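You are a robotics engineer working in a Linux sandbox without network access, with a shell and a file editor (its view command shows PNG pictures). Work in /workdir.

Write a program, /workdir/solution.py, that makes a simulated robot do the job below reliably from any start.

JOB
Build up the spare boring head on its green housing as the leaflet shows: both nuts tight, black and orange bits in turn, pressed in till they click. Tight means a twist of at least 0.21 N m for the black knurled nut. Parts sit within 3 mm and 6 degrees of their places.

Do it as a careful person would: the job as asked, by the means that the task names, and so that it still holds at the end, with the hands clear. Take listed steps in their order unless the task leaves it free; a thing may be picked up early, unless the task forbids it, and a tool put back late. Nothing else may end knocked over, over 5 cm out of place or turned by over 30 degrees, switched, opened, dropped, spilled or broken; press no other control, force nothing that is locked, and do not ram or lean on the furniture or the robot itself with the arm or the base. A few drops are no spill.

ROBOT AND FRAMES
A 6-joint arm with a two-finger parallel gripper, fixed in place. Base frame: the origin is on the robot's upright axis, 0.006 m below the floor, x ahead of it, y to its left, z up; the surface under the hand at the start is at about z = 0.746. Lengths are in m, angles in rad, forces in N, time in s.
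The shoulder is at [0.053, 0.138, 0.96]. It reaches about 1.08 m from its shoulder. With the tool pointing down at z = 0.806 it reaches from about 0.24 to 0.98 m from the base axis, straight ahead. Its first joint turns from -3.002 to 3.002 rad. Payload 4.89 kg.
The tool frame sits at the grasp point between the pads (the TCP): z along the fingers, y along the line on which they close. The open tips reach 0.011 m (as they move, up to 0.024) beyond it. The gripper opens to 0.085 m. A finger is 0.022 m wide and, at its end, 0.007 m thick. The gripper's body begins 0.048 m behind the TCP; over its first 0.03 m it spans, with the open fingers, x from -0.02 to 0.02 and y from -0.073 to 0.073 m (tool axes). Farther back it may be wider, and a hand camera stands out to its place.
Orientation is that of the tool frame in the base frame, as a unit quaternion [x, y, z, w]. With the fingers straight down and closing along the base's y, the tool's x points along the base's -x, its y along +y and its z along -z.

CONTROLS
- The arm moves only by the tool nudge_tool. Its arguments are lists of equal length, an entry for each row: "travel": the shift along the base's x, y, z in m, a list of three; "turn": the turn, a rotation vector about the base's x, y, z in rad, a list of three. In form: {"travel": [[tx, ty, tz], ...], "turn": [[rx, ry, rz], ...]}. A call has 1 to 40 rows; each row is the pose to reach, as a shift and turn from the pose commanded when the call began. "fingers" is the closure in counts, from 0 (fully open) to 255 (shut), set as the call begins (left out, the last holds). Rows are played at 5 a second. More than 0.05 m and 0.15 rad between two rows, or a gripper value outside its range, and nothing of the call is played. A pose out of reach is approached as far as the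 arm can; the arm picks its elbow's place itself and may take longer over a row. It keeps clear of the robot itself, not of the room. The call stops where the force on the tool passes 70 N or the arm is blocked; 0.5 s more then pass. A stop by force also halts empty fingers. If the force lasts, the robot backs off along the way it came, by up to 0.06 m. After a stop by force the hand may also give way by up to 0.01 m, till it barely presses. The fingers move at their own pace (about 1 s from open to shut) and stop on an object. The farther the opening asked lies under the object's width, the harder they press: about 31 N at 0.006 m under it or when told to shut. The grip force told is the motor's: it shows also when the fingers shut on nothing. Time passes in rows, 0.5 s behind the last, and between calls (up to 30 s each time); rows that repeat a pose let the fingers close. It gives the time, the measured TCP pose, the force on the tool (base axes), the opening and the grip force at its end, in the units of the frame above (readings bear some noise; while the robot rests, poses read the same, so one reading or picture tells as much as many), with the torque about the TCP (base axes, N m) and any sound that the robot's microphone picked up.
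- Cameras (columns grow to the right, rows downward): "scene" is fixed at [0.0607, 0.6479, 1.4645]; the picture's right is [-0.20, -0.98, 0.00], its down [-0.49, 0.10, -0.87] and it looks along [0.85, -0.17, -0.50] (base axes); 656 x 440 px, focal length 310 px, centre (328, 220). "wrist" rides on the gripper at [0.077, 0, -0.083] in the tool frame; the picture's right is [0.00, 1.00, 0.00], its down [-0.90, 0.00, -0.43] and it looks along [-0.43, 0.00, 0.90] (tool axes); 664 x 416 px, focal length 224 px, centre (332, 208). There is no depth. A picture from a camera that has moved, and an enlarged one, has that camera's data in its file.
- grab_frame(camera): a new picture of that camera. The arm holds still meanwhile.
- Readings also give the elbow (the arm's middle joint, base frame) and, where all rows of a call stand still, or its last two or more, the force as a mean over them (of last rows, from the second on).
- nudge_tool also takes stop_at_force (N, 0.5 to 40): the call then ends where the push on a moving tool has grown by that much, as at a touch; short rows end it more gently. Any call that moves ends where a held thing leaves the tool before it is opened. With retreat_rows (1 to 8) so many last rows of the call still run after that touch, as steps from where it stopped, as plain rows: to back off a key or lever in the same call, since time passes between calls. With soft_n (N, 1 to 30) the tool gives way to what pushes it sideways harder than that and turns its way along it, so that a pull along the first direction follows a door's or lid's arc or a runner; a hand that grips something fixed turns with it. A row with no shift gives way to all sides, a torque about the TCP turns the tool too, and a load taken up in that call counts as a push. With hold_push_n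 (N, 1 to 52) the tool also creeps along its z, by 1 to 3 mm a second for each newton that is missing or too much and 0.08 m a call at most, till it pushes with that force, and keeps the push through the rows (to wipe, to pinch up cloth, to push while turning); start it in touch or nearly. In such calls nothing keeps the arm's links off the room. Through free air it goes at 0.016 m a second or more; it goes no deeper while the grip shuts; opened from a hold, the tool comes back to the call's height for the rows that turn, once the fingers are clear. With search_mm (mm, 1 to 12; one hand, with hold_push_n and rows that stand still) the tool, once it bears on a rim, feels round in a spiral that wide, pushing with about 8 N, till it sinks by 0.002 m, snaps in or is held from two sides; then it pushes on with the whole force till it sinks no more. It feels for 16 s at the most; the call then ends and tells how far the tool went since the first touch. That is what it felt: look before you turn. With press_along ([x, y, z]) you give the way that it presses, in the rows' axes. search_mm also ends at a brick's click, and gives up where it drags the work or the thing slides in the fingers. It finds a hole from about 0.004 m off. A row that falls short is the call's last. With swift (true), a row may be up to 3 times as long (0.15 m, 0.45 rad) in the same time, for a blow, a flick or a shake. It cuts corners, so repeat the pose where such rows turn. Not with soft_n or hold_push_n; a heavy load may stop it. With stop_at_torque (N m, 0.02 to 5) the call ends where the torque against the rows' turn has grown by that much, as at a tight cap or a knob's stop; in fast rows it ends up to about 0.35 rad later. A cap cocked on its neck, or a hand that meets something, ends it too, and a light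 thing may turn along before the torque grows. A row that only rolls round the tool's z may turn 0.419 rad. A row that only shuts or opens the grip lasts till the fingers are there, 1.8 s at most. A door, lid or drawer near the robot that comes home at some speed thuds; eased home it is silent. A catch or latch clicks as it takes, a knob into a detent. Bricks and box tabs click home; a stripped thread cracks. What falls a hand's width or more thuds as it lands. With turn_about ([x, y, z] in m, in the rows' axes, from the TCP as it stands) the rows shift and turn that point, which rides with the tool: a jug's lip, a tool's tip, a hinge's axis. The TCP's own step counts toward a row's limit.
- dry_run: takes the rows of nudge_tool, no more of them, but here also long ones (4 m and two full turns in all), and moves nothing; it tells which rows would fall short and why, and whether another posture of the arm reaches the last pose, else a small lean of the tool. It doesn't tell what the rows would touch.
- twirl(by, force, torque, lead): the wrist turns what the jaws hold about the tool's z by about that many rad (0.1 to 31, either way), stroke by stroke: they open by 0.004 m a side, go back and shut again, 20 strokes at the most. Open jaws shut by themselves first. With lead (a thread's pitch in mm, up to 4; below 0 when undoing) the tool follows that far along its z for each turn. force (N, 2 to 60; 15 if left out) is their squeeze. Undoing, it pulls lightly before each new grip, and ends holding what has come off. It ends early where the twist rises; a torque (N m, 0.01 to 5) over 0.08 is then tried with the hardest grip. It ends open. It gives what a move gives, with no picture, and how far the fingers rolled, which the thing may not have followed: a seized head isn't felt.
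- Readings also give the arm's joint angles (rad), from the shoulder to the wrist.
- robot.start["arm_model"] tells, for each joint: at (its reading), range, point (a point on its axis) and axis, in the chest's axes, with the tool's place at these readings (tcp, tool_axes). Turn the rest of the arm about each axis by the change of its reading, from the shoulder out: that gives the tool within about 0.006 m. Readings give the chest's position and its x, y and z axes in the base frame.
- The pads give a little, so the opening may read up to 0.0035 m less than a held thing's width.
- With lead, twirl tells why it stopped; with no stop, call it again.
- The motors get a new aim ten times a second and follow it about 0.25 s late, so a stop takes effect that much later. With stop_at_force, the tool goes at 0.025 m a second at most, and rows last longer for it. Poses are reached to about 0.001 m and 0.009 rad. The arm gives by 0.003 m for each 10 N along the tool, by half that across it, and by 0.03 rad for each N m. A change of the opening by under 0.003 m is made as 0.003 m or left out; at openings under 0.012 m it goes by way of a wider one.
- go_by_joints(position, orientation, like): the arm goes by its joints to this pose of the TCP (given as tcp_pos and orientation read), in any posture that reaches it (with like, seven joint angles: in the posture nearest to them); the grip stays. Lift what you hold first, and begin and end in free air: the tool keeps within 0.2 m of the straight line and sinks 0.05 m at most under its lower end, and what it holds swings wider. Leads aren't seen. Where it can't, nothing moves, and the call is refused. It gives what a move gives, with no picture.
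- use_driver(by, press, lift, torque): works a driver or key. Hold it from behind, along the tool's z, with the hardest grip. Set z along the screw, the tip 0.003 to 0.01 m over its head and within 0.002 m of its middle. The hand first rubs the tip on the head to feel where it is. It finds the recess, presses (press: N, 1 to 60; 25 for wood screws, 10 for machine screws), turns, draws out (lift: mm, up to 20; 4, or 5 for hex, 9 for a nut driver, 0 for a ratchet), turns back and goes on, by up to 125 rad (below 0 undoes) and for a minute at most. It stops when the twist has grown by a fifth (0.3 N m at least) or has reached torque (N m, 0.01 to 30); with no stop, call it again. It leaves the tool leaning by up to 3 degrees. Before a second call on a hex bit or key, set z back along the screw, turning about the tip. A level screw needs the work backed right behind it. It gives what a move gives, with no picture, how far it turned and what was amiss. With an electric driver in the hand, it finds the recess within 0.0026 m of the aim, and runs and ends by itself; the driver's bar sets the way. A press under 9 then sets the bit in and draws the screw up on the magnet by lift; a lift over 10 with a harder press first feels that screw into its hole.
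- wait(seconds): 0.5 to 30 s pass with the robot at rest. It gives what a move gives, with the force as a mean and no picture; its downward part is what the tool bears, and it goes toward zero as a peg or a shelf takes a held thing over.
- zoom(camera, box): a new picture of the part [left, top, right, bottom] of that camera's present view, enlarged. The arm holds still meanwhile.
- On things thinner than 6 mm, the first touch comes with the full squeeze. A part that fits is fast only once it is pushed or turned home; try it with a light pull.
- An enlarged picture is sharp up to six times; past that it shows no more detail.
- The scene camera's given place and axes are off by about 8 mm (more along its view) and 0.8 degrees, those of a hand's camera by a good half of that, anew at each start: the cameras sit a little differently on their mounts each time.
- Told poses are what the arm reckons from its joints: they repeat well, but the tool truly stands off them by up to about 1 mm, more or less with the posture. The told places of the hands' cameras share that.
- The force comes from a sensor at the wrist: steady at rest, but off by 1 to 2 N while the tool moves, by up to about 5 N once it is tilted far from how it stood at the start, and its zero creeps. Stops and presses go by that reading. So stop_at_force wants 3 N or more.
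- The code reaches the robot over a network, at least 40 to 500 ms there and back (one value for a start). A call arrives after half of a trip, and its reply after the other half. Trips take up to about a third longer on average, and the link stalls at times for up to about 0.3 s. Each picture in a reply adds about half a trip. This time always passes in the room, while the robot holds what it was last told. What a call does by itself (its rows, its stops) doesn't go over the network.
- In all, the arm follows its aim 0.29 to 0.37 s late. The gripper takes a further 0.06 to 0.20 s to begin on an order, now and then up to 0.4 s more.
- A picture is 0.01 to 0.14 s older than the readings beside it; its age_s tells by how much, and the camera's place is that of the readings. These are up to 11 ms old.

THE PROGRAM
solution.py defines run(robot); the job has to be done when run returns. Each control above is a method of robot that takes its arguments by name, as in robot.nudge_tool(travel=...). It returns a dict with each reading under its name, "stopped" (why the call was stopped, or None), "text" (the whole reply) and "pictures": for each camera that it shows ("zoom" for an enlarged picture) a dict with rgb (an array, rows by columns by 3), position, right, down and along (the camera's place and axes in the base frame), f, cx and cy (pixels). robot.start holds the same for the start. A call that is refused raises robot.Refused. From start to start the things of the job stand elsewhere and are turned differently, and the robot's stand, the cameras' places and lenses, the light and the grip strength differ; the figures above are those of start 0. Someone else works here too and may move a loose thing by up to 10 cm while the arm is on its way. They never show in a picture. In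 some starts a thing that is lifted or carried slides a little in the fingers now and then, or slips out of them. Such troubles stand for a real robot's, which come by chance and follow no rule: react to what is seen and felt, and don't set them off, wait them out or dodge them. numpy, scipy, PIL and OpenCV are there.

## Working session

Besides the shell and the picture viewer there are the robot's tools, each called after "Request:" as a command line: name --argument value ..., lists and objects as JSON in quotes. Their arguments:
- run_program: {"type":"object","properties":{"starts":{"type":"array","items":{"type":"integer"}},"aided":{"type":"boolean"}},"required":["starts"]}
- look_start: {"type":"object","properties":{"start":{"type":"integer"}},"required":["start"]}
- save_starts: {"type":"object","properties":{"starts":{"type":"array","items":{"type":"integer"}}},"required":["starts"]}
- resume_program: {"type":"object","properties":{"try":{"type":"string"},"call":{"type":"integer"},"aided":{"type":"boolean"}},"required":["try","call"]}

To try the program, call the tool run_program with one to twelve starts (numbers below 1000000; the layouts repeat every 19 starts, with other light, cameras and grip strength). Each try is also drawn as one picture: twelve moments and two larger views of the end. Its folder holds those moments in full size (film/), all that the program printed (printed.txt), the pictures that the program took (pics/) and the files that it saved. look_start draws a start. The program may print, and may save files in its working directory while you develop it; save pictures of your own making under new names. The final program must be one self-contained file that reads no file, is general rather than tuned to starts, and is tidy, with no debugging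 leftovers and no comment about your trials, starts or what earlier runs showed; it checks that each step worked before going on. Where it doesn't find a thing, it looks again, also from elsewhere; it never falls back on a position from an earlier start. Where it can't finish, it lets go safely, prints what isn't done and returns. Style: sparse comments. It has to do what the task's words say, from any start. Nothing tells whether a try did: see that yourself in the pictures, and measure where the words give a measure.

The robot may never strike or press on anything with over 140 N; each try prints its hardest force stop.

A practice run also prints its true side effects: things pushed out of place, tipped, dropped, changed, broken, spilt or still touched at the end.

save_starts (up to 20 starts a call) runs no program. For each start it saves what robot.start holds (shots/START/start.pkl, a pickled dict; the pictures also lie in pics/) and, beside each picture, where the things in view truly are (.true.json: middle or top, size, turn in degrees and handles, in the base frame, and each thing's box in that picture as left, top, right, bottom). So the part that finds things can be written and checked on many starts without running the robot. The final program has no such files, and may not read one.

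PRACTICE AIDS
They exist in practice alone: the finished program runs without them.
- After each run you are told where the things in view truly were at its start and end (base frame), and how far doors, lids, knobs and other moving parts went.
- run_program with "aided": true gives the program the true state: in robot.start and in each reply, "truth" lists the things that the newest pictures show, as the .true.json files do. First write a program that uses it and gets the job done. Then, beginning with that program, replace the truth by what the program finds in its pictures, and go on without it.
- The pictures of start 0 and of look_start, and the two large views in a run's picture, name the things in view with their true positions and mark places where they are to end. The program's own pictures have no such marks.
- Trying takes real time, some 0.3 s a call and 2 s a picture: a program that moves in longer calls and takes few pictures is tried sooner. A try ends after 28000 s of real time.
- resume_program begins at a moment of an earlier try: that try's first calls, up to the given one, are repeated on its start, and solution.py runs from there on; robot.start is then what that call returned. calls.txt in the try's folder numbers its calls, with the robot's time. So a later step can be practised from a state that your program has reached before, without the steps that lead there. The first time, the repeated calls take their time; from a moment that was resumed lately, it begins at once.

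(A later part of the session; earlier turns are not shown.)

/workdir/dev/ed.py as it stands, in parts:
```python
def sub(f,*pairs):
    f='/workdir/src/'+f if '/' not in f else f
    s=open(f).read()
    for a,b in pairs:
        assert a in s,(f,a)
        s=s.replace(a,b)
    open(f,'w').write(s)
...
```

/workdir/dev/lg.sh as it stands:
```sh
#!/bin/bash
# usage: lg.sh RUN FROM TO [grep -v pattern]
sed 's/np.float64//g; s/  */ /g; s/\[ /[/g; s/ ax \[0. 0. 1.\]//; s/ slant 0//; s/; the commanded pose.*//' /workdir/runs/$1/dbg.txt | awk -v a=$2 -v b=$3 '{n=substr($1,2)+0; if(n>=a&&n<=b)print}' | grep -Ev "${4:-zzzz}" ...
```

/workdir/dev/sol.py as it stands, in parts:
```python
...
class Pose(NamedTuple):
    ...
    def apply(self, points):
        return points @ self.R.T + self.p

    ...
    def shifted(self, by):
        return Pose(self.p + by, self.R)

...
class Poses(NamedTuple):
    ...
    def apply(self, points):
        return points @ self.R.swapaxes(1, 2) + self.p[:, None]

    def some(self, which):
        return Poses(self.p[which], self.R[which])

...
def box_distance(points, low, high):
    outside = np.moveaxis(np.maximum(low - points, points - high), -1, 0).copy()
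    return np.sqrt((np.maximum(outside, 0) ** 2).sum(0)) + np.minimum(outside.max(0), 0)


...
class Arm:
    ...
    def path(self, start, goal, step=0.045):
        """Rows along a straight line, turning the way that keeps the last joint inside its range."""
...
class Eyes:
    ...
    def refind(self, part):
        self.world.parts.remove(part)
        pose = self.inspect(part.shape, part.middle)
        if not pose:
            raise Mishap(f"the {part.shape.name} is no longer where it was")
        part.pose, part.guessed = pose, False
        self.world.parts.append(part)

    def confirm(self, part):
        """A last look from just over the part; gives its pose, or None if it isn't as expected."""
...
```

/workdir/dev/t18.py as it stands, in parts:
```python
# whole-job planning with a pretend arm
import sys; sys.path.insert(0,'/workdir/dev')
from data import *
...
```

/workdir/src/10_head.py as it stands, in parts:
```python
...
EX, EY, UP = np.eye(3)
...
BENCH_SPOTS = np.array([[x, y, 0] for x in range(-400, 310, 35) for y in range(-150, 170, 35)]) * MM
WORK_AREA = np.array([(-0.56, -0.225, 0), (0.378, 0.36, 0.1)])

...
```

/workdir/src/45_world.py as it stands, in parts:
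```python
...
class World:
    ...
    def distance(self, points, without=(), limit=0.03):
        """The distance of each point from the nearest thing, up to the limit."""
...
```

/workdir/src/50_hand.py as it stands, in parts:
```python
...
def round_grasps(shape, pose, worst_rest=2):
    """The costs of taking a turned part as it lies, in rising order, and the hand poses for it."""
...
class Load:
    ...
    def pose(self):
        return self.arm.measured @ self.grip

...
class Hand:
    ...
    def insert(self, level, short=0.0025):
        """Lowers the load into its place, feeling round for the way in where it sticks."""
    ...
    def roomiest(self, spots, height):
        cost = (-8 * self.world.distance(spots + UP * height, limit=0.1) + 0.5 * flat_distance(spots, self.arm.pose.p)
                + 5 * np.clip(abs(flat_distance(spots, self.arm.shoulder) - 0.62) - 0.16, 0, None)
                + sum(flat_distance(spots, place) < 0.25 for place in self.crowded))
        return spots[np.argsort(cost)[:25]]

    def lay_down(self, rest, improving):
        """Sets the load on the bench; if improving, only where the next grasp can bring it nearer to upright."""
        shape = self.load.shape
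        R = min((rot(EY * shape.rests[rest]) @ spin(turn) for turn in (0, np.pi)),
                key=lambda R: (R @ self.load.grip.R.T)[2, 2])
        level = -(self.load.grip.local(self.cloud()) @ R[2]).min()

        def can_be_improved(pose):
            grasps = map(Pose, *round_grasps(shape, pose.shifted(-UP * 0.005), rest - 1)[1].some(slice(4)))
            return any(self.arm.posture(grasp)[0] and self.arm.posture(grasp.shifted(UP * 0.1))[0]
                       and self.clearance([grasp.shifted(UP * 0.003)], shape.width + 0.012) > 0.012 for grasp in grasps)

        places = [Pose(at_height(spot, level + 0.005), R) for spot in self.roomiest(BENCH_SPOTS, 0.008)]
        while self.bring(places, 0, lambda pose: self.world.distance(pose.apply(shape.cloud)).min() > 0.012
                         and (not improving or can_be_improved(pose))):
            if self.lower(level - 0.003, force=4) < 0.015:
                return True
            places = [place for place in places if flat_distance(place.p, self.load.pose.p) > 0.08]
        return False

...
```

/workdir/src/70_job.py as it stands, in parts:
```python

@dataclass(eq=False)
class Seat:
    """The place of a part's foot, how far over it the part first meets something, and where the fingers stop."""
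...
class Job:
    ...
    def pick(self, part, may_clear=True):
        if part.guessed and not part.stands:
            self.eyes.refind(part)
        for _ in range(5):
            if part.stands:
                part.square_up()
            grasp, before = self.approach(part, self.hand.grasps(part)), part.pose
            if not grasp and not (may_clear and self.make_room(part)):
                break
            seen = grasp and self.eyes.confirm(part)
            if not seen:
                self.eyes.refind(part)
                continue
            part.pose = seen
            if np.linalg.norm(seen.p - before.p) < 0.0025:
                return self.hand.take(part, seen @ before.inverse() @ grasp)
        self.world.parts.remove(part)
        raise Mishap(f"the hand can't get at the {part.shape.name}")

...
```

Request:
run_program --starts '[0,4]' --aided true

```text
start 0: the program ran to its end; ended at 667 s after 546 calls; force stops 0; side effects: none; picture: runs/018_start0/film.png
truly, at the start (base frame, m): geared spindle middle [0.768, 0.612, 0.781], turned -112.0 degrees; geared spindle middle [0.777, 0.353, 0.781], turned -75.0 degrees; geared spindle middle [0.627, 0.448, 0.781], turned -87.0 degrees; geared spindle middle [0.782, 0.689, 0.781], turned -92.0 degrees; geared spindle middle [0.684, 0.579, 0.781], turned 43.0 degrees; head cover middle [0.543, 0.33, 0.767], turned -92.0 degrees; bronze bush middle [0.819, 0.07, 0.755], turned 64.0 degrees; bronze bush middle [0.478, 0.298, 0.755], turned -97.0 degrees; bronze bush middle [0.65, 0.027, 0.755], turned 51.0 degrees; bronze bush middle [0.605, 0.26, 0.755], turned 92.0 degrees; bronze bush middle [0.769, 0.179, 0.755], turned -158.0 degrees; black knurled nut middle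 [0.583, 0.717, 0.754], turned 152.0 degrees; black knurled nut middle [0.781, 0.472, 0.754], turned -73.0 degrees; black boring bit middle [0.549, 0.12, 0.788], turned -92.0 degrees; orange boring bit middle [0.693, 0.114, 0.788], turned -92.0 degrees; black boring bit middle [0.597, 0.118, 0.788], turned -92.0 degrees
truly, at the end (base frame, m): geared spindle middle [0.768, 0.612, 0.781], turned -112.0 degrees; geared spindle middle [0.773, -0.009, 0.76], turned -137.0 degrees; geared spindle middle [0.627, 0.448, 0.781], turned -87.0 degrees; geared spindle middle [0.782, 0.689, 0.781], turned -92.0 degrees; geared spindle middle [0.684, 0.579, 0.781], turned 43.0 degrees; head cover middle [0.543, 0.33, 0.767], turned -92.0 degrees; bronze bush middle [0.819, 0.07, 0.755], turned 64.0 degrees; bronze bush middle [0.478, 0.298, 0.755], turned -97.0 degrees; bronze bush middle [0.688, 0.016, 0.761], turned -168.0 degrees; bronze bush middle [0.605, 0.26, 0.755], turned 92.0 degrees; bronze bush middle [0.769, 0.179, 0.755], turned -158.0 degrees; black knurled nut middle [0.583, 0.717, 0.754], turned 152.0 degrees; black knurled nut middle [0.532, 0.617, 0.76], turned 177.0 degrees; black boring bit middle [0.582, 0.019, 0.754], turned -107.0 degrees; orange boring bit middle [0.693, 0.114, 0.788], turned -92.0 degrees; black boring bit middle [0.597, 0.118, 0.788], turned -92.0 degrees
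black bit ok
spindle ok
bush ok
nut ok
orange bit ['slant'] the hand can't get at the orange bit
Not fitted: 5 x spindle, 1 x cover, 2 x nut, 5 x bush, 3 x black bit, 2 x orange bit
/workdir/runs/018_start0 calls 546 time 666.9 cpu 59

start 4: the program ran to its end; ended at 615 s after 507 calls; force stops 0; side effects: none; picture: runs/018_start4/film.png
truly, at the start (base frame, m): geared spindle middle [0.793, 0.417, 0.769], turned 53.0 degrees; geared spindle middle [0.484, 0.468, 0.769], turned -11.0 degrees; geared spindle middle [0.586, 0.651, 0.769], turned -111.0 degrees; geared spindle middle [0.714, 0.61, 0.769], turned 156.0 degrees; geared spindle middle [0.641, 0.591, 0.769], turned 2.0 degrees; head cover middle [0.536, 0.304, 0.755], turned -92.0 degrees; bronze bush middle [0.794, 0.091, 0.743], turned 1.0 degrees; bronze bush middle [0.742, -0.031, 0.743], turned 53.0 degrees; bronze bush middle [0.608, 0.27, 0.743], turned -36.0 degrees; bronze bush middle [0.794, 0.252, 0.743], turned 46.0 degrees; bronze bush middle [0.737, 0.274, 0.743], turned -124.0 degrees; black knurled nut middle [0.811, 0.616, 0.742], turned -2.0 degrees; black knurled nut middle [0.81, 0.327, 0.742], turned 132.0 degrees; black boring bit middle [0.541, 0.094, 0.776], turned -92.0 degrees; orange boring bit middle [0.685, 0.087, 0.776], turned -92.0 degrees; black boring bit middle [0.589, 0.091, 0.776], turned -92.0 degrees
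truly, at the end (base frame, m): geared spindle middle [0.793, 0.417, 0.769], turned 53.0 degrees; geared spindle middle [0.499, 0.584, 0.748], turned -20.0 degrees; geared spindle middle [0.586, 0.651, 0.769], turned -111.0 degrees; geared spindle middle [0.714, 0.61, 0.769], turned 156.0 degrees; geared spindle middle [0.641, 0.591, 0.769], turned 2.0 degrees; head cover middle [0.536, 0.304, 0.755], turned -92.0 degrees; bronze bush middle [0.794, 0.091, 0.743], turned 1.0 degrees; bronze bush middle [0.754, -0.012, 0.748], turned -127.0 degrees; bronze bush middle [0.608, 0.27, 0.743], turned -36.0 degrees; bronze bush middle [0.794, 0.252, 0.743], turned 46.0 degrees; bronze bush middle [0.737, 0.274, 0.743], turned -124.0 degrees; black knurled nut middle [0.652, -0.002, 0.747], turned -105.0 degrees; black knurled nut middle [0.81, 0.327, 0.742], turned 132.0 degrees; black boring bit middle [0.546, -0.031, 0.742], turned -167.0 degrees; orange boring bit middle [0.758, 0.152, 0.742], turned -60.0 degrees; black boring bit middle [0.589, 0.091, 0.776], turned -92.0 degrees
black bit ok
spindle ok
bush ok
nut ok
orange bit ok
Not fitted: 5 x spindle, 1 x cover, 2 x nut, 5 x bush, 3 x black bit, 2 x orange bit
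/workdir/runs/018_start4 calls 507 time 614.5 cpu 45
```

```bash
cd /workdir && for s in 0 4; do bash dev/lg.sh 018_start$s 70 900 'settle|confirm|pick|take_stock|lean 45|park|likeness [0-9. ]*$' | cut -c1-150; done
```

```text
[95 101s] inspect black bit [0.2101 -0.1161 0.0362] 1.01 ([209.9 -116. 4.9] ax [0. -0.002 1. ]) {'black bit': 1}
[122 135s] lower 4 left 3.0 [300.4 -114.5 15.8] [-3.5 -1.5 1.9]
[137 153s] inspect black bit [0.3002 -0.0833 0.0158] 0.92 ([301.5 -113.7 7.9] ax [0.003 1. 0.005]) {'black bit': 1}
[151 171s] take 0.68 [301.5 -113.7 7.9] ([315.7 -77.3 17.8] yaw 180 slant 17) clear 1.3 w 0.0741 grip [-10.6 36. 13.9] lean 90
[164 184s] lower 4 left 2.9 [300.5 -114.6 7.9] [-1.7 0.5 1.5]
[179 202s] inspect black bit [0.3085 -0.0844 0.008 ] 0.88 ([300.2 -115.1 7.4] ax [0.255 0.967 0.009]) {'black bit': 1}
[207 239s] lower 4 left 3.1 [300.1 94.8 26.2] [-4.9 -0.9 2.8]
[222 256s] inspect spindle [0.3253 0.1092 0.0209] 0.93 ([306.9 90.2 18.6] ax [0.809 0.565 -0.16 ]) {'spindle': 1}
[236 275s] take 1.15 [306.9 90.2 18.6] ([341.2 101.3 18.9] yaw 125) clear 18.0 w 0.0705 grip [-10.7 34.5 0.4] lean 99
[249 287s] lower 4 left 2.8 [300.3 95.5 19.7] [-1.9 -0.2 0.4]
[263 303s] inspect spindle [0.3255 0.1099 0.0144] 1.06 ([300.6 95.3 18.7] ax [0.854 0.496 -0.159]) {'spindle': 1}
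[290 339s] lower 4 left 3.2 [300.2 24.8 15.5] [-3.9 -1.7 1.7]
[305 358s] inspect bush [0.3002 0.036 0.0155] 0.71 ([298.1 26.4 14.8] ax [0.002 1. 0.025]) {'bush': 1}
[319 375s] take 0.84 [298.1 26.4 14.8] ([287.6 35.4 34.1] yaw 180) clear 18.0 w 0.0183 grip [10.2 9.5 19.4] lean 89
[332 389s] lower 4 left 3.6 [299.7 25.1 15.1] [-2.7 0.4 0.8]
[347 406s] inspect bush [0.3106 0.028 0.0151] 0.79 ([299.9 24.8 14.9] ax [0.972 0.235 -0.012]) {'bush': 1}
[375 445s] lower 4 left 3.3 [20.2 94.5 15.9] [-5. -0. 2.4]
[390 463s] inspect nut [0.0296 0.0971 0.0158] 0.92 ([19.6 97.3 13.9] ax [0.968 0.25 -0.006]) {'nut': 1}
[404 482s] take 1.03 [19.6 97.3 13.9] ([25.2 109.6 33.1] yaw 104) clear 18.0 w 0.0168 grip [10.1 8.6 19.6] lean 90
[417 500s] lower 4 left 3.5 [-294.7 -150.5 13.7] [-2.3 -0.2 1.7]
[432 516s] inspect nut [-0.285 -0.1506 0.0137] 0.92 ([-294.8 -150.9 14. ] ax [1. -0.015 -0.014]) {'nut': 1}
[451 544s] inspect orange bit [0.2101 0.028 0.0362] 1.01 ([210. 28.2 4.8] ax [-0.001 -0.003 1. ]) {'orange bit': 1}
[470 570s] inspect orange bit [0.21 0.0281 0.0362] 1.0 ([210.1 28. 4.9] ax [-0.001 -0.003 1. ]) {'orange bit': 1}
[489 595s] inspect orange bit [0.2101 0.0279 0.0362] 1.0 ([210. 28. 4.9] ax [-0.001 -0.001 1. ]) {'orange bit': 1}
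[508 621s] inspect orange bit [0.21 0.0279 0.0362] 0.98 ([210.1 28. 4.8] ax [-0.002 -0. 1. ]) {'orange bit': 1}
[527 646s] inspect orange bit [0.2101 0.028 0.0362] 0.99 ([210.2 27.8 5. ] ax [-0.001 -0.001 1. ]) {'orange bit': 1}
[527 646s] > recover MISHAP the hand can't get at the orange bit ([211.9 28.2 155.3] yaw -172 slant 6) 0.0852
[104 108s] lower 4 left 3.0 [300.5 -115.2 15.2] [-0.8 -0.7 1. ]
[119 125s] inspect black bit [0.3307 -0.1072 0.0152] 0.89 ([303.9 -115.4 7.3] ax [0.974 0.226 0.009]) {'black bit': 1}
[133 144s] take 0.74 [303.9 -115.4 7.3] ([340.9 -112.2 17.9] yaw 106) clear 18.0 w 0.074 grip [-7.1 36.3 10.6] lean 90
[146 157s] lower 4 left 2.8 [299.5 -114.4 7.6] [0.1 0.3 0.7]
[160 173s] inspect black bit [0.3296 -0.1063 0.0076] 0.89 ([298.9 -114.8 7.4] ax [0.964 0.264 0.008]) {'black bit': 1}
[187 213s] lower 4 left -3.6 [-294.5 -150.1 33.9] [0.7 0. -0.2]
[202 232s] inspect spindle [-0.274 -0.1707 0.0288] 1.17 ([-281.9 -158.3 20. ] ax [0.653 -0.737 -0.175]) {'spindle': 1}
[216 250s] take 1.28 [-281.9 -158.3 20. ] ([-254. -179.7 17.7] yaw -138 slant 17) clear 8.6 w 0.0705 grip [-6.5 -34.2 1.2] lean 100
[229 263s] lower 4 left 2.7 [-295.1 -150.2 19.8] [-0.4 -0.4 0.8]
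[243 281s] inspect spindle [-0.2806 -0.1754 0.0146] 1.21 ([-295.1 -149.7 19.6] ax [0.489 -0.854 -0.176]) {'spindle': 1}
[270 320s] lower 4 left 3.1 [300.7 95.9 15. ] [-1.3 -0.8 0.4]
[285 338s] inspect bush [0.3063 0.1057 0.0151] 0.82 ([301.1 96.1 14.3] ax [0.501 0.866 0.001]) {'bush': 1}
[299 356s] take 0.8 [301.1 96.1 14.3] ([310.6 102.2 33.5] yaw 161) clear 18.0 w 0.0185 grip [-7.2 8.8 19.7] lean 90
[312 369s] lower 4 left 2.8 [300.2 94.8 14.3] [0.2 0.4 0.4]
[327 389s] inspect bush [0.3081 0.1028 0.0143] 0.83 ([301.6 94.1 14.3] ax [0.562 0.827 0.005]) {'bush': 1}
[354 427s] lower 4 left 2.9 [299.8 -9.7 15.6] [-1.4 -0.6 0. ]
[369 446s] inspect nut [0.2998 0.0001 0.0156] 0.95 ([299.1 -9.5 14.2] ax [0.004 1. 0.012]) {'nut': 1}
[383 463s] take 0.93 [299.1 -9.5 14.2] ([304.3 -2. 33.5] yaw 168) clear 18.0 w 0.0173 grip [-3.5 8.8 19.7] lean 89
[396 476s] lower 4 left 4.2 [300.1 -10. 14.5] [0. 0.1 0.7]
[411 496s] inspect nut [0.3002 -0.0002 0.0145] 0.89 ([298.7 -9.3 13.6] ax [0.212 0.977 0.01 ]) {'nut': 1}
[439 534s] lower 4 left 3.2 [265.1 60.2 16.3] [-0.2 -0.2 1.4]
[454 552s] inspect orange bit [0.2953 0.0521 0.0164] 0.93 ([266.9 67.3 7.7] ax [0.968 -0.252 0.009]) {'orange bit': 1}
[468 571s] take 0.93 [266.9 67.3 7.7] ([303.3 63.2 18.3] yaw 78) clear 17.4 w 0.074 grip [3.6 36.5 11. ] lean 89
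[475 578s] likeness 0.43 0.67 749 SLID [0. -0. 3.6] 0.0
[488 591s] lower 4 left 2.7 [124.7 129.8 7.4] [-0.3 0.3 0.7]
[502 605s] inspect orange bit [0.1403 0.1027 0.0075] 0.85 ([122.7 129. 7.8] ax [0.54 -0.842 0.001]) {'orange bit': 1}
```

```bash
cd /workdir && cat > /tmp/e.py <<'E'
import sys; sys.path.insert(0,'/workdir/dev')
from ed import *
sub('70_job.py',('''            self.eyes.refind(part)
        for _ in range(5):
''','''            self.eyes.refind(part)
        unmoved = False
        for _ in range(5):
'''),
('''            seen = grasp and self.eyes.confirm(part)
            if not seen:
                self.eyes.refind(part)
''','''            seen = grasp and (self.eyes.confirm(part) or unmoved and before)
            if not seen:
                self.eyes.refind(part)
                unmoved = np.linalg.norm(part.pose.p - before.p) < 0.003
'''))
sub('45_world.py',('''@dataclass(eq=False)
class Part:''','''def edge_distance(points):
    return -box_distance(points[..., :2], *WORK_AREA)


@dataclass(eq=False)
class Part:'''))
sub('10_head.py',('[(-0.56, -0.225, 0), (0.378, 0.36, 0.1)]','[(-0.56, -0.225), (0.378, 0.36)]'))
sub('50_hand.py',('''        cost = (-8 * self.world.distance(spots + UP * height, limit=0.1) + 0.5''','''        room = np.minimum(self.world.distance(spots + UP * height, limit=0.1), 0.6 * edge_distance(spots))
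        cost = (-8 * room + 0.5'''),
('''        def can_be_improved(pose):
            grasps = map(Pose, *round_grasps(shape, pose.shifted(-UP * 0.005), rest - 1)[1].some(slice(4)))
''','''        def suits(pose):
            body = pose.apply(shape.cloud)
            if self.world.distance(body).min() < 0.012 or edge_distance(body).min() < 0.05:
                return False
            if not improving:
                return True
            grasps = map(Pose, *round_grasps(shape, pose.shifted(-UP * 0.005), rest - 1)[1].some(slice(4)))
'''),
('''lambda pose: self.world.distance(pose.apply(shape.cloud)).min() > 0.012
                         and (not improving or can_be_improved(pose))):''','suits):'))
E
python3 /tmp/e.py && (python3 dev/t28.py 4 4 > /tmp/o1 2>&1 & sleep 2; python3 dev/t18.py > /tmp/o2 2>&1; wait; wc -l /tmp/o1 /tmp/o2; grep -h -A8 'Traceback' /tmp/o1 /tmp/o2; grep -h '!!' /tmp/o1 /tmp/o2| cut -c1-160) && python3 dev/build.py dev/rec.py dev/trace.py
```

```text
  32 /tmp/o1
  13 /tmp/o2
  45 total
Traceback (most recent call last):
  File "/workdir/dev/t18.py", line 28, in <module>
    try: do(j,seat)
         ~~^^^^^^^^
  File "/workdir/dev/t18.py", line 22, in do
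    j.fetch(seat); j.hand.insert(seat.foot[2]+seat.short); j.leave(seat); seat.part.pose=Pose(seat.foot); j.hand.rise(seat.foot[2]+seat.shape.height+.01)
    ~~~~~~~^^^^^^
  File "/workdir/dev/sol.py", line 1520, in fetch
    self.pick(part)
```

Request:
run_program --starts '[101,102,104,108,109,110]'

```text
start 101: the program ran to its end; ended at 1319 s after 746 calls; force stops 0; side effects: none; picture: runs/019_start101/film.png
truly, at the start (base frame, m): geared spindle middle [0.826, 0.529, 0.767], turned -51.0 degrees; geared spindle middle [0.659, 0.676, 0.767], turned -143.0 degrees; geared spindle middle [0.782, 0.335, 0.767], turned -45.0 degrees; geared spindle middle [0.596, 0.317, 0.767], turned 11.0 degrees; geared spindle middle [0.729, 0.615, 0.767], turned 86.0 degrees; head cover middle [0.531, 0.287, 0.753], turned -90.0 degrees; bronze bush middle [0.576, 0.122, 0.741], turned 145.0 degrees; bronze bush middle [0.486, 0.112, 0.741], turned 37.0 degrees; bronze bush middle [0.761, 0.266, 0.741], turned -43.0 degrees; bronze bush middle [0.709, 0.002, 0.741], turned 75.0 degrees; bronze bush middle [0.64, -0.044, 0.741], turned 144.0 degrees; black knurled nut middle [0.663, 0.607, 0.741], turned -77.0 degrees; black knurled nut middle [0.749, 0.394, 0.741], turned -24.0 degrees; black boring bit middle [0.544, 0.077, 0.774], turned -90.0 degrees; orange boring bit middle [0.688, 0.077, 0.774], turned -90.0 degrees; black boring bit middle [0.592, 0.077, 0.774], turned -90.0 degrees
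truly, at the end (base frame, m): geared spindle middle [0.661, 0.351, 0.787], turned 6.0 degrees; geared spindle middle [0.661, 0.286, 0.787], turned 178.0 degrees; geared spindle middle [0.661, 0.254, 0.787], turned -94.0 degrees; geared spindle middle [0.661, 0.223, 0.787], turned 6.0 degrees; geared spindle middle [0.662, 0.319, 0.787], turned 32.0 degrees; head cover middle [0.662, 0.287, 0.789], turned -90.0 degrees; bronze bush middle [0.661, 0.319, 0.794], turned 156.0 degrees; bronze bush middle [0.662, 0.351, 0.794], turned 121.0 degrees; bronze bush middle [0.661, 0.222, 0.794], turned -43.0 degrees; bronze bush middle [0.661, 0.255, 0.794], turned 149.0 degrees; bronze bush middle [0.661, 0.287, 0.794], turned -141.0 degrees; black knurled nut middle [0.661, 0.175, 0.803], turned -111.0 degrees; black knurled nut middle [0.662, 0.399, 0.803], turned -33.0 degrees; black boring bit middle [0.661, 0.351, 0.841], turned -71.0 degrees; orange boring bit middle [0.662, 0.319, 0.841], turned -41.0 degrees; black boring bit middle [0.661, 0.286, 0.841], turned -72.0 degrees
The boring head is built up.
/workdir/runs/019_start101 calls 746 time 1318.5 cpu 30

start 102: the program ran to its end; ended at 1581 s after 961 calls; force stops 0; side effects: none; picture: runs/019_start102/film.png
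truly, at the start (base frame, m): geared spindle middle [0.626, 0.621, 0.778], turned -106.0 degrees; geared spindle middle [0.765, 0.322, 0.778], turned -179.0 degrees; geared spindle middle [0.607, 0.414, 0.778], turned 161.0 degrees; geared spindle middle [0.518, 0.665, 0.778], turned -76.0 degrees; geared spindle middle [0.757, 0.435, 0.778], turned -30.0 degrees; head cover middle [0.54, 0.341, 0.764], turned -91.0 degrees; bronze bush middle [0.569, 0.044, 0.752], turned -40.0 degrees; bronze bush middle [0.743, 0.21, 0.752], turned -111.0 degrees; bronze bush middle [0.498, 0.162, 0.752], turned 35.0 degrees; bronze bush middle [0.488, 0.089, 0.752], turned -169.0 degrees; bronze bush middle [0.594, 0.185, 0.752], turned -6.0 degrees; black knurled nut middle [0.627, 0.7, 0.752], turned -22.0 degrees; black knurled nut middle [0.479, 0.385, 0.752], turned -115.0 degrees; black boring bit middle [0.549, 0.131, 0.785], turned -91.0 degrees; orange boring bit middle [0.693, 0.128, 0.785], turned -91.0 degrees; black boring bit middle [0.597, 0.13, 0.785], turned -91.0 degrees
truly, at the end (base frame, m): geared spindle middle [0.671, 0.371, 0.798], turned -131.0 degrees; geared spindle middle [0.67, 0.307, 0.798], turned 132.0 degrees; geared spindle middle [0.668, 0.275, 0.798], turned 142.0 degrees; geared spindle middle [0.67, 0.339, 0.798], turned -106.0 degrees; geared spindle middle [0.672, 0.402, 0.798], turned 125.0 degrees; head cover middle [0.67, 0.339, 0.8], turned -91.0 degrees; bronze bush middle [0.671, 0.371, 0.805], turned 50.0 degrees; bronze bush middle [0.669, 0.307, 0.805], turned -130.0 degrees; bronze bush middle [0.67, 0.338, 0.805], turned 36.0 degrees; bronze bush middle [0.672, 0.403, 0.805], turned -119.0 degrees; bronze bush middle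 [0.668, 0.275, 0.805], turned 52.0 degrees; black knurled nut middle [0.667, 0.226, 0.814], turned -55.0 degrees; black knurled nut middle [0.673, 0.45, 0.814], turned -129.0 degrees; black boring bit middle [0.672, 0.402, 0.852], turned -72.0 degrees; orange boring bit middle [0.671, 0.371, 0.852], turned -42.0 degrees; black boring bit middle [0.67, 0.339, 0.852], turned -72.0 degrees
Trying again: the spindle isn't properly in the fingers.
Trying again: the bush isn't properly in the fingers.
The boring head is built up.
/workdir/runs/019_start102 calls 961 time 1580.5 cpu 66

start 104: the program ran to its end; ended at 1490 s after 887 calls; force stops 0; side effects: none; picture: runs/019_start104/film.png
truly, at the start (base frame, m): geared spindle middle [0.616, 0.254, 0.776], turned 64.0 degrees; geared spindle middle [0.406, 0.633, 0.776], turned 110.0 degrees; geared spindle middle [0.668, 0.534, 0.76], turned -78.0 degrees; geared spindle middle [0.559, 0.424, 0.776], turned -53.0 degrees; geared spindle middle [0.369, 0.571, 0.776], turned 121.0 degrees; head cover middle [0.38, 0.267, 0.762], turned -83.0 degrees; bronze bush middle [0.622, 0.132, 0.751], turned -144.0 degrees; bronze bush middle [0.363, 0.08, 0.751], turned -112.0 degrees; bronze bush middle [0.37, -0.028, 0.751], turned 60.0 degrees; bronze bush middle [0.77, 0.025, 0.751], turned 86.0 degrees; bronze bush middle [0.456, 0.253, 0.751], turned -83.0 degrees; black knurled nut middle [0.601, 0.628, 0.75], turned 72.0 degrees; black knurled nut middle [0.308, 0.523, 0.75], turned 75.0 degrees; black boring bit middle [0.418, 0.06, 0.783], turned -83.0 degrees; orange boring bit middle [0.561, 0.077, 0.783], turned -83.0 degrees; black boring bit middle [0.466, 0.066, 0.783],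 turned -83.0 degrees
truly, at the end (base frame, m): geared spindle middle [0.517, 0.218, 0.796], turned 54.0 degrees; geared spindle middle [0.506, 0.313, 0.796], turned 25.0 degrees; geared spindle middle [0.502, 0.345, 0.796], turned -121.0 degrees; geared spindle middle [0.509, 0.282, 0.796], turned -61.0 degrees; geared spindle middle [0.513, 0.25, 0.796], turned 80.0 degrees; head cover middle [0.509, 0.282, 0.798], turned -83.0 degrees; bronze bush middle [0.51, 0.282, 0.803], turned -117.0 degrees; bronze bush middle [0.506, 0.313, 0.803], turned -54.0 degrees; bronze bush middle [0.502, 0.345, 0.803], turned 120.0 degrees; bronze bush middle [0.513, 0.25, 0.803], turned 156.0 degrees; bronze bush middle [0.517, 0.218, 0.803], turned -129.0 degrees; black knurled nut middle [0.522, 0.171, 0.812], turned 28.0 degrees; black knurled nut middle [0.497, 0.393, 0.812], turned 45.0 degrees; black boring bit middle [0.502, 0.345, 0.85], turned -54.0 degrees; orange boring bit middle [0.506, 0.313, 0.85], turned -24.0 degrees; black boring bit middle [0.51, 0.282, 0.85], turned -47.0 degrees
Trying again: the spindle isn't properly in the fingers.
Trying again: the black bit isn't properly in the fingers.
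The boring head is built up.
/workdir/runs/019_start104 calls 887 time 1489.7 cpu 64

start 108: the program ran to its end; ended at 1356 s after 731 calls; force stops 0; side effects: none; picture: runs/019_start108/film.png
truly, at the start (base frame, m): geared spindle middle [0.48, 0.552, 0.77], turned -33.0 degrees; geared spindle middle [0.366, 0.338, 0.77], turned -102.0 degrees; geared spindle middle [0.55, 0.572, 0.77], turned -103.0 degrees; geared spindle middle [0.444, 0.631, 0.77], turned -177.0 degrees; geared spindle middle [0.633, 0.573, 0.77], turned -28.0 degrees; head cover middle [0.433, 0.255, 0.756], turned -92.0 degrees; bronze bush middle [0.646, 0.17, 0.744], turned -80.0 degrees; bronze bush middle [0.708, -0.04, 0.744], turned 71.0 degrees; bronze bush middle [0.661, 0.093, 0.744], turned -108.0 degrees; bronze bush middle [0.657, 0.232, 0.744], turned 38.0 degrees; bronze bush middle [0.426, -0.03, 0.744], turned -93.0 degrees; black knurled nut middle [0.386, 0.452, 0.744], turned -158.0 degrees; black knurled nut middle [0.698, 0.34, 0.744], turned 104.0 degrees; black boring bit middle [0.441, 0.045, 0.777], turned -92.0 degrees; orange boring bit middle [0.585, 0.041, 0.777], turned -92.0 degrees; black boring bit middle [0.489, 0.044, 0.777], turned -92.0 degrees
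truly, at the end (base frame, m): geared spindle middle [0.563, 0.22, 0.79], turned -113.0 degrees; geared spindle middle [0.561, 0.188, 0.79], turned -128.0 degrees; geared spindle middle [0.564, 0.283, 0.79], turned -130.0 degrees; geared spindle middle [0.563, 0.252, 0.79], turned 141.0 degrees; geared spindle middle [0.565, 0.315, 0.79], turned -39.0 degrees; head cover middle [0.563, 0.252, 0.792], turned -92.0 degrees; bronze bush middle [0.563, 0.252, 0.797], turned -30.0 degrees; bronze bush middle [0.561, 0.188, 0.797], turned 136.0 degrees; bronze bush middle [0.564, 0.283, 0.797], turned -43.0 degrees; bronze bush middle [0.562, 0.22, 0.797], turned 38.0 degrees; bronze bush middle [0.565, 0.315, 0.797], turned -22.0 degrees; black knurled nut middle [0.567, 0.364, 0.806], turned 160.0 degrees; black knurled nut middle [0.56, 0.14, 0.806], turned 70.0 degrees; black boring bit middle [0.565, 0.315, 0.844], turned -62.0 degrees; orange boring bit middle [0.564, 0.283, 0.844], turned -32.0 degrees; black boring bit middle [0.563, 0.252, 0.844], turned -62.0 degrees
The boring head is built up.
/workdir/runs/019_start108 calls 731 time 1356.0 cpu 31

start 109: the program ran to its end; ended at 1268 s after 736 calls; force stops 0; side effects: none; picture: runs/019_start109/film.png
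truly, at the start (base frame, m): geared spindle middle [0.469, 0.403, 0.784], turned -58.0 degrees; geared spindle middle [0.426, 0.672, 0.784], turned 110.0 degrees; geared spindle middle [0.681, 0.282, 0.784], turned 73.0 degrees; geared spindle middle [0.606, 0.264, 0.784], turned 45.0 degrees; geared spindle middle [0.575, 0.475, 0.784], turned 178.0 degrees; head cover middle [0.415, 0.296, 0.77], turned -83.0 degrees; bronze bush middle [0.64, 0.01, 0.758], turned -90.0 degrees; bronze bush middle [0.725, 0.043, 0.758], turned -176.0 degrees; bronze bush middle [0.399, 0.115, 0.758], turned 162.0 degrees; bronze bush middle [0.578, 0.148, 0.758], turned -172.0 degrees; bronze bush middle [0.712, 0.192, 0.758], turned -178.0 degrees; black knurled nut middle [0.651, 0.469, 0.757], turned 49.0 degrees; black knurled nut middle [0.428, 0.599, 0.757], turned -102.0 degrees; black boring bit middle [0.454, 0.089, 0.791], turned -83.0 degrees; orange boring bit middle [0.597, 0.106, 0.791], turned -83.0 degrees; black boring bit middle [0.501, 0.095, 0.791], turned -83.0 degrees
truly, at the end (base frame, m): geared spindle middle [0.551, 0.248, 0.804], turned -74.0 degrees; geared spindle middle [0.536, 0.375, 0.804], turned 80.0 degrees; geared spindle middle [0.544, 0.312, 0.804], turned 73.0 degrees; geared spindle middle [0.547, 0.28, 0.804], turned -5.0 degrees; geared spindle middle [0.54, 0.343, 0.804], turned 168.0 degrees; head cover middle [0.543, 0.312, 0.806], turned -83.0 degrees; bronze bush middle [0.54, 0.344, 0.811], turned -35.0 degrees; bronze bush middle [0.544, 0.312, 0.811], turned -144.0 degrees; bronze bush middle [0.536, 0.375, 0.811], turned -149.0 degrees; bronze bush middle [0.551, 0.249, 0.811], turned -128.0 degrees; bronze bush middle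 [0.547, 0.28, 0.811], turned -119.0 degrees; black knurled nut middle [0.557, 0.2, 0.819], turned 5.0 degrees; black knurled nut middle [0.53, 0.423, 0.819], turned -124.0 degrees; black boring bit middle [0.536, 0.375, 0.858], turned -53.0 degrees; orange boring bit middle [0.54, 0.343, 0.858], turned -23.0 degrees; black boring bit middle [0.544, 0.312, 0.858], turned -53.0 degrees
The boring head is built up.
/workdir/runs/019_start109 calls 736 time 1268.1 cpu 30

start 110: the program ran to its end; ended at 1413 s after 832 calls; force stops 0; side effects: head bush on the floor; picture: runs/019_start110/film.png
truly, at the start (base frame, m): geared spindle middle [0.538, 0.657, 0.78], turned 178.0 degrees; geared spindle middle [0.665, 0.535, 0.768], turned -147.0 degrees; geared spindle middle [0.827, 0.404, 0.78], turned 172.0 degrees; geared spindle middle [0.783, 0.298, 0.78], turned -164.0 degrees; geared spindle middle [0.778, 0.458, 0.78], turned -174.0 degrees; head cover middle [0.563, 0.364, 0.766], turned -86.0 degrees; bronze bush middle [0.708, 0.056, 0.754], turned -15.0 degrees; bronze bush middle [0.548, 0.036, 0.754], turned 151.0 degrees; bronze bush middle [0.851, 0.24, 0.754], turned 142.0 degrees; bronze bush middle [0.633, 0.352, 0.754], turned -148.0 degrees; bronze bush middle [0.786, 0.243, 0.754], turned 51.0 degrees; black knurled nut middle [0.57, 0.74, 0.753], turned 122.0 degrees; black knurled nut middle [0.833, 0.486, 0.753], turned -156.0 degrees; black boring bit middle [0.593, 0.156, 0.787], turned -86.0 degrees; orange boring bit middle [0.737, 0.167, 0.787], turned -86.0 degrees; black boring bit middle [0.641, 0.16, 0.787], turned -86.0 degrees
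truly, at the end (base frame, m): geared spindle middle [0.696, 0.342, 0.8], turned 150.0 degrees; geared spindle middle [0.688, 0.438, 0.8], turned -115.0 degrees; geared spindle middle [0.691, 0.406, 0.8], turned 177.0 degrees; geared spindle middle [0.698, 0.31, 0.8], turned -159.0 degrees; geared spindle middle [0.693, 0.374, 0.8], turned 178.0 degrees; head cover middle [0.693, 0.374, 0.802], turned -86.0 degrees; bronze bush middle [0.688, 0.438, 0.81], turned -160.0 degrees; bronze bush middle [0.696, 0.342, 0.806], turned 150.0 degrees; bronze bush middle [0.691, 0.406, 0.814], turned -73.0 degrees; bronze bush middle [0.693, 0.375, 0.812], turned 111.0 degrees; black knurled nut middle [0.685, 0.486, 0.815], turned 94.0 degrees; black knurled nut middle [0.702, 0.262, 0.815], turned -175.0 degrees; black boring bit middle [0.593, 0.156, 0.787], turned -86.0 degrees; orange boring bit middle [0.737, 0.167, 0.787], turned -86.0 degrees; black boring bit middle [0.641, 0.16, 0.787], turned -86.0 degrees; orange boring bit middle [0.785, 0.17, 0.787], turned -86.0 degrees
Trying again: the bush isn't properly in the fingers.
Stopping: a bush is missing.
Not fitted: 1 x bush, 3 x black bit, 2 x orange bit
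/workdir/runs/019_start110 calls 832 time 1413.3 cpu 162
```

```bash
cd /workdir && ls && ls tries 2>/dev/null | tail -15; cat dev/lg.sh; wc -l src/*.py
```

```text
a.png
b.png
dev
mont.py
pics
runs
shots
solution.py
src
start0
truth.py
#!/bin/bash
# usage: lg.sh RUN FROM TO [grep -v pattern]
sed 's/np.float64//g; s/  */ /g; s/\[ /[/g; s/ ax \[0. 0. 1.\]//; s/ slant 0//; s/; the commanded pose.*//' /workdir/runs/$1/dbg.txt | awk -v a=$2 -v b=$3 '{n=substr($1,2)+0; if(n>=a&&n<=b)print}' | grep -Ev "${4:-zzzz}" | cut -c1-210
   57 src/10_head.py
  123 src/20_geom.py
  139 src/25_shapes.py
  185 src/30_view.py
   69 src/35_fit.py
  147 src/40_arm.py
  159 src/45_world.py
  356 src/50_hand.py
  172 src/60_eyes.py
  267 src/70_job.py
 1674 total
```

```bash
cd /workdir && cat src/70_job.py
```

```text
@dataclass(eq=False)
class Seat:
    """The place of a part's foot, how far over it the part first meets something, and where the fingers stop."""
    shape: object
    foot: np.ndarray
    entry: float
    short: float = 0.0
    slack: float = 0.0025
    part: Part = None
    done: bool = False

    def is_filled(self):
        if not self.part:
            return False
        errors = self.part.pose.apply(self.shape.cloud) - self.shape.cloud - self.foot
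        return abs(errors).max() < 0.0028 and errors[:, 2].max() < self.slack


class Job:
    def __init__(self, robot):
        self.arm, self.world = Arm(robot), World()
        self.hand = Hand(self.arm, self.world)
        self.eyes = Eyes(self.arm, self.world, self.hand)
        self.steps = [
            [Seat(SPINDLE, at_height(bore, 0.020), 0.018) for bore in BORES[::-1]],
            [Seat(COVER, UP * 0.052, 0.038, 0.002)],
            [Seat(NUT, at_height(stud, 0.062), 0.012, 0.007) for stud in STUDS],
            [Seat(BUSH, at_height(bore, 0.053), 0.037, 0.007, 0.0012) for bore in BORES],
            [Seat((BLACK_BIT, ORANGE_BIT)[k % 2], at_height(bore, 0.072), 0.018, 0.007) for k, bore in enumerate(BORES)]]

    def build(self):
        self.eyes.locate_fixture()
        self.eyes.calibrate()
        views = self.eyes.survey(SURVEY)
        self.world.find_leaflet(views)
        self.eyes.search(views)
        for seats in self.steps:
            self.fill(seats)

    def fill(self, seats):
        upset = False
        for _ in range(20):
            try:
                if upset:
                    self.recover(seats)
                upset = False
                for seat in seats:
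                    if not seat.done:
                        self.install(seat)
                if self.review(seats):
                    return
            except Mishap as mishap:
                print(f"Trying again: {mishap}.")
                upset = True
        raise GiveUp("too many attempts went wrong")

    def recover(self, seats):
        place = self.arm.pose.p
        self.let_go()
        if any(flat_distance(place, seat.foot) < 0.08 for seat in seats):
            self.review(seats)
        if any(map(self.eyes.missing, STOCK)):
            self.eyes.search_near(place)

    def let_go(self):
        """Empties the hand without dropping anything, and lifts it clear."""
        arm, hand = self.arm, self.hand
        if hand.load and arm.width > 0.003:
            hand.load.width = arm.width
            hand.park()
        arm.set_fingers(min(max(arm.width, 0.02) + 0.008, FULLY_OPEN))
        hand.load = None
        hand.rise(0.1)

    def review(self, seats):
        """Looks whether the parts sit in their seats; True if all are done."""
        for seat, pose in zip(seats, self.eyes.heights(seats)):
            if seat.part in self.world.parts:
                self.world.parts.remove(seat.part)
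            seat.part = Part(seat.shape, pose, fitted=True) if pose and self.eyes.missing(seat.shape) else None
            if seat.part:
                self.world.parts.append(seat.part)
            seat.done = seat.is_filled() and (seat.done or seat.shape in (SPINDLE, COVER, BUSH))
        return all(seat.done for seat in seats)

    def install(self, seat):
        hand = self.hand
        self.arm.heard.clear()
        if seat.shape in (SPINDLE, COVER) or not seat.part:
            self.fetch(seat)
            if not hand.insert(seat.foot[2], seat.shape.loose):
                raise Mishap(f"the {seat.shape.name} didn't go in")
        if seat.shape is NUT:
            self.tighten(seat)
        elif seat.shape in (BLACK_BIT, ORANGE_BIT):
            self.press_home(seat)
        elif hand.load:
            self.leave(seat)
        else:
            self.ease_home(seat)
        seat.part.pose, seat.done = Pose(seat.foot), True
        hand.rise(seat.foot[2] + seat.shape.height + 0.01)

    def leave(self, seat):
        seat.part = self.hand.release()
        seat.part.fitted = True

    def fetch(self, seat):
        """Brings a part to its seat, setting it down and taking it anew until the grip suits."""
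        part, seat.part = seat.part or self.next_loose(seat.shape), None
        for _ in range(7):
            self.pick(part)
            place = Pose(seat.foot + UP * seat.short)
            if self.hand.load.lean < seat.shape.lean + 0.03 and self.hand.bring([place], seat.entry - seat.short):
                return
            part = self.hand.park()
        raise Mishap(f"the {seat.shape.name} couldn't be gripped in a useful way")

    def next_loose(self, shape):
        for offset in ((0, 0), (0.05, 0.04), (-0.06, -0.04), None):
            loose = [part for part in self.world.parts if part.shape is shape and not part.fitted]
            if loose:
                return max(loose, key=self.ease)
            if offset:
                self.eyes.search(self.eyes.survey(np.add(SURVEY, offset)))
        raise GiveUp(f"a {shape.name} is missing")

    def ease(self, part):
        """How readily a part can be taken; below zero if not at all."""
        for grasp, opening in self.hand.grasps(part):
            room = min(self.hand.clearance([grasp], opening, [part]) / MM, 9)
            return room + part.pose.tilt + 1 - flat_distance(part.middle, self.arm.shoulder)
        return -1

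    def pick(self, part, may_clear=True):
        if part.guessed and not part.stands:
            self.eyes.refind(part)
        unmoved = False
        for _ in range(5):
            if part.stands:
                part.square_up()
            grasp, before = self.approach(part, self.hand.grasps(part)), part.pose
            if not grasp and not (may_clear and self.make_room(part)):
                break
            seen = grasp and (self.eyes.confirm(part) or unmoved and before)
            if not seen:
                self.eyes.refind(part)
                unmoved = np.linalg.norm(part.pose.p - before.p) < 0.003
                continue
            part.pose = seen
            if np.linalg.norm(seen.p - before.p) < 0.0025:
                return self.hand.take(part, seen @ before.inverse() @ grasp)
        self.world.parts.remove(part)
        raise Mishap(f"the hand can't get at the {part.shape.name}")

    def approach(self, part, grasps):
        """Brings the open fingers over the part; gives the grasp that lies below them, or None."""
        floor = max(part.pose.apply(part.shape.cloud)[:, 2].max() + 0.02, TRAVEL_FLOOR)
        for grasp, self.hand.opening in islice(grasps, 20):
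            self.arm.set_fingers(self.hand.opening)
            if self.hand.travel(self.hand.raised(grasp, floor), grasp):
                return grasp
        return None

    def make_room(self, part):
        """Moves a neighbour of a hemmed-in part away; False if there is none to move."""
        gaps = [(other.shape.distance(other.pose.local(part.pose.apply(part.shape.cloud))).min(), other)
                for other in self.world.parts if other is not part and not other.fitted and other.shape is not COVER]
        for gap, other in sorted(gaps, key=first):
            if gap < 0.05 and self.ease(other) > 0:
                self.hand.crowded.append(part.middle)
                self.pick(other, may_clear=False)
                self.hand.park()
                return True
        return False

    def straddle(self, seat, tips, opening, askew=0.0):
        """Brings the empty fingers down either side of a part that stands in its seat."""
        arm, hand = self.arm, self.hand
        poses = Poses.of(Pose(at_height(seat.foot, tips + tip_length(opening)), tool(yaw + askew)) for yaw in (0, np.pi))
        arm.set_fingers(opening)
        for goal, _ in hand.ranked(np.zeros(2), poses, seat.shape.width, without=[seat.part]):
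            if hand.travel(goal.shifted(UP * 0.045)):
                return hand.follow(arm.path(arm.pose, goal, 0.01), stop_at_force=8)
        raise GiveUp(f"the hand can't get at the {seat.shape.name}")

    def tighten(self, seat):
        arm, hand = self.arm, self.hand
        lowest = seat.foot[2] + 0.008
        if hand.load:
            seat.part, hand.load = Part(NUT, hand.load.pose, fitted=True), None
            self.world.parts.append(seat.part)
        else:
            self.straddle(seat, lowest + 0.002, 0.04)
        for turn in (6, 20, 20, 20, 20, 20):
            arm.take(arm.robot.twirl(by=turn, lead=1.5, torque=NUT_TWIST), adopt=True)
            stopped = arm.reply["stopped"]
            arm.go(Pose(at_height(seat.foot, lowest + 0.002 + tip_length(NUT.width)), tool(lean_and_yaw(arm.pose.R)[1])))
            if stopped and self.bears_twist():
                return
        raise Mishap("the nut didn't come tight")

    def bears_twist(self):
        """Grips the nut hard and turns it little by little; True once the wrist feels the twist that makes it tight."""
        arm = self.arm
        arm.turn(max(arm.posture(arm.pose)[1] - 2, 0), hold=2)
        zero = arm.twist
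        arm.set_fingers(0)
        for _ in range(25):
            lacking = NUT_TWIST - (arm.twist - zero)
            if lacking < 0.02:
                break
            arm.turn(-0.002 - 0.022 * lacking)
        arm.set_fingers(0.038)
        return lacking < 0.05

    def ease_home(self, seat):
        """A bush that binds in the cover is lifted, turned a little, put in again and pressed down by its flange."""
        arm, level = self.arm, seat.foot[2]
        height = max(seat.part.pose.p[2] - level, 0)
        self.straddle(seat, level + height + 0.0115, 0.038, askew=-0.39)
        arm.set_fingers(0)
        arm.shift(UP * max(0.012 - height, 0.002))
        arm.turn(0.78)
        arm.shift(UP * (level + 0.008 + tip_length(BUSH.width) - arm.pose.p[2]), step=0.003, stop_at_force=10)
        arm.set_fingers(0.037)
        self.hand.rise(level + 0.034)
        arm.set_fingers(0.021)
        arm.shift(UP * (level + 0.012 + tip_length(0.021) - arm.pose.p[2]), step=0.003, stop_at_force=20)
        seat.slack = min(seat.slack + 0.0005, Seat.slack)

    def press_home(self, seat):
        """Presses a bit in till it clicks: by its collar first, then with the fingertips on its shoulder."""
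        arm, hand = self.arm, self.hand
        if hand.load:
            hand.lower(seat.foot[2], force=18)
            self.leave(seat)
        for force in (30, 40, 50):
            if any(sound in heard for heard in arm.heard for sound in ("snap", "click")):
                return
            self.straddle(seat, seat.foot[2] + 0.046, 0.02)
            arm.set_fingers(0)
            arm.play([arm.pose] * 12, hold_push_n=force)
            arm.set_fingers(0.02)
        if arm.measured.p[2] - tip_length(0.006) > seat.foot[2] + 0.038:
            raise Mishap("the bit didn't click in")

    def withdraw(self):
        self.let_go()
        self.hand.rise(0.18)
        self.hand.travel(Pose(np.array([0, -0.1, 0.28]), tool(np.pi / 2)))


def run(robot):
    job = Job(robot)
    try:
        job.build()
    except (GiveUp, Mishap, robot.Refused) as reason:
        print(f"Stopping: {reason}.")
    try:
        job.withdraw()
    except (GiveUp, Mishap, robot.Refused) as reason:
        print(f"The hand couldn't be cleared: {reason}.")
    left = Counter(seat.shape.name for seats in job.steps for seat in seats if not seat.done)
    print("Not fitted: " + ", ".join(f"{count} x {name}" for name, count in left.items()) if left
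          else "The boring head is built up.")
```

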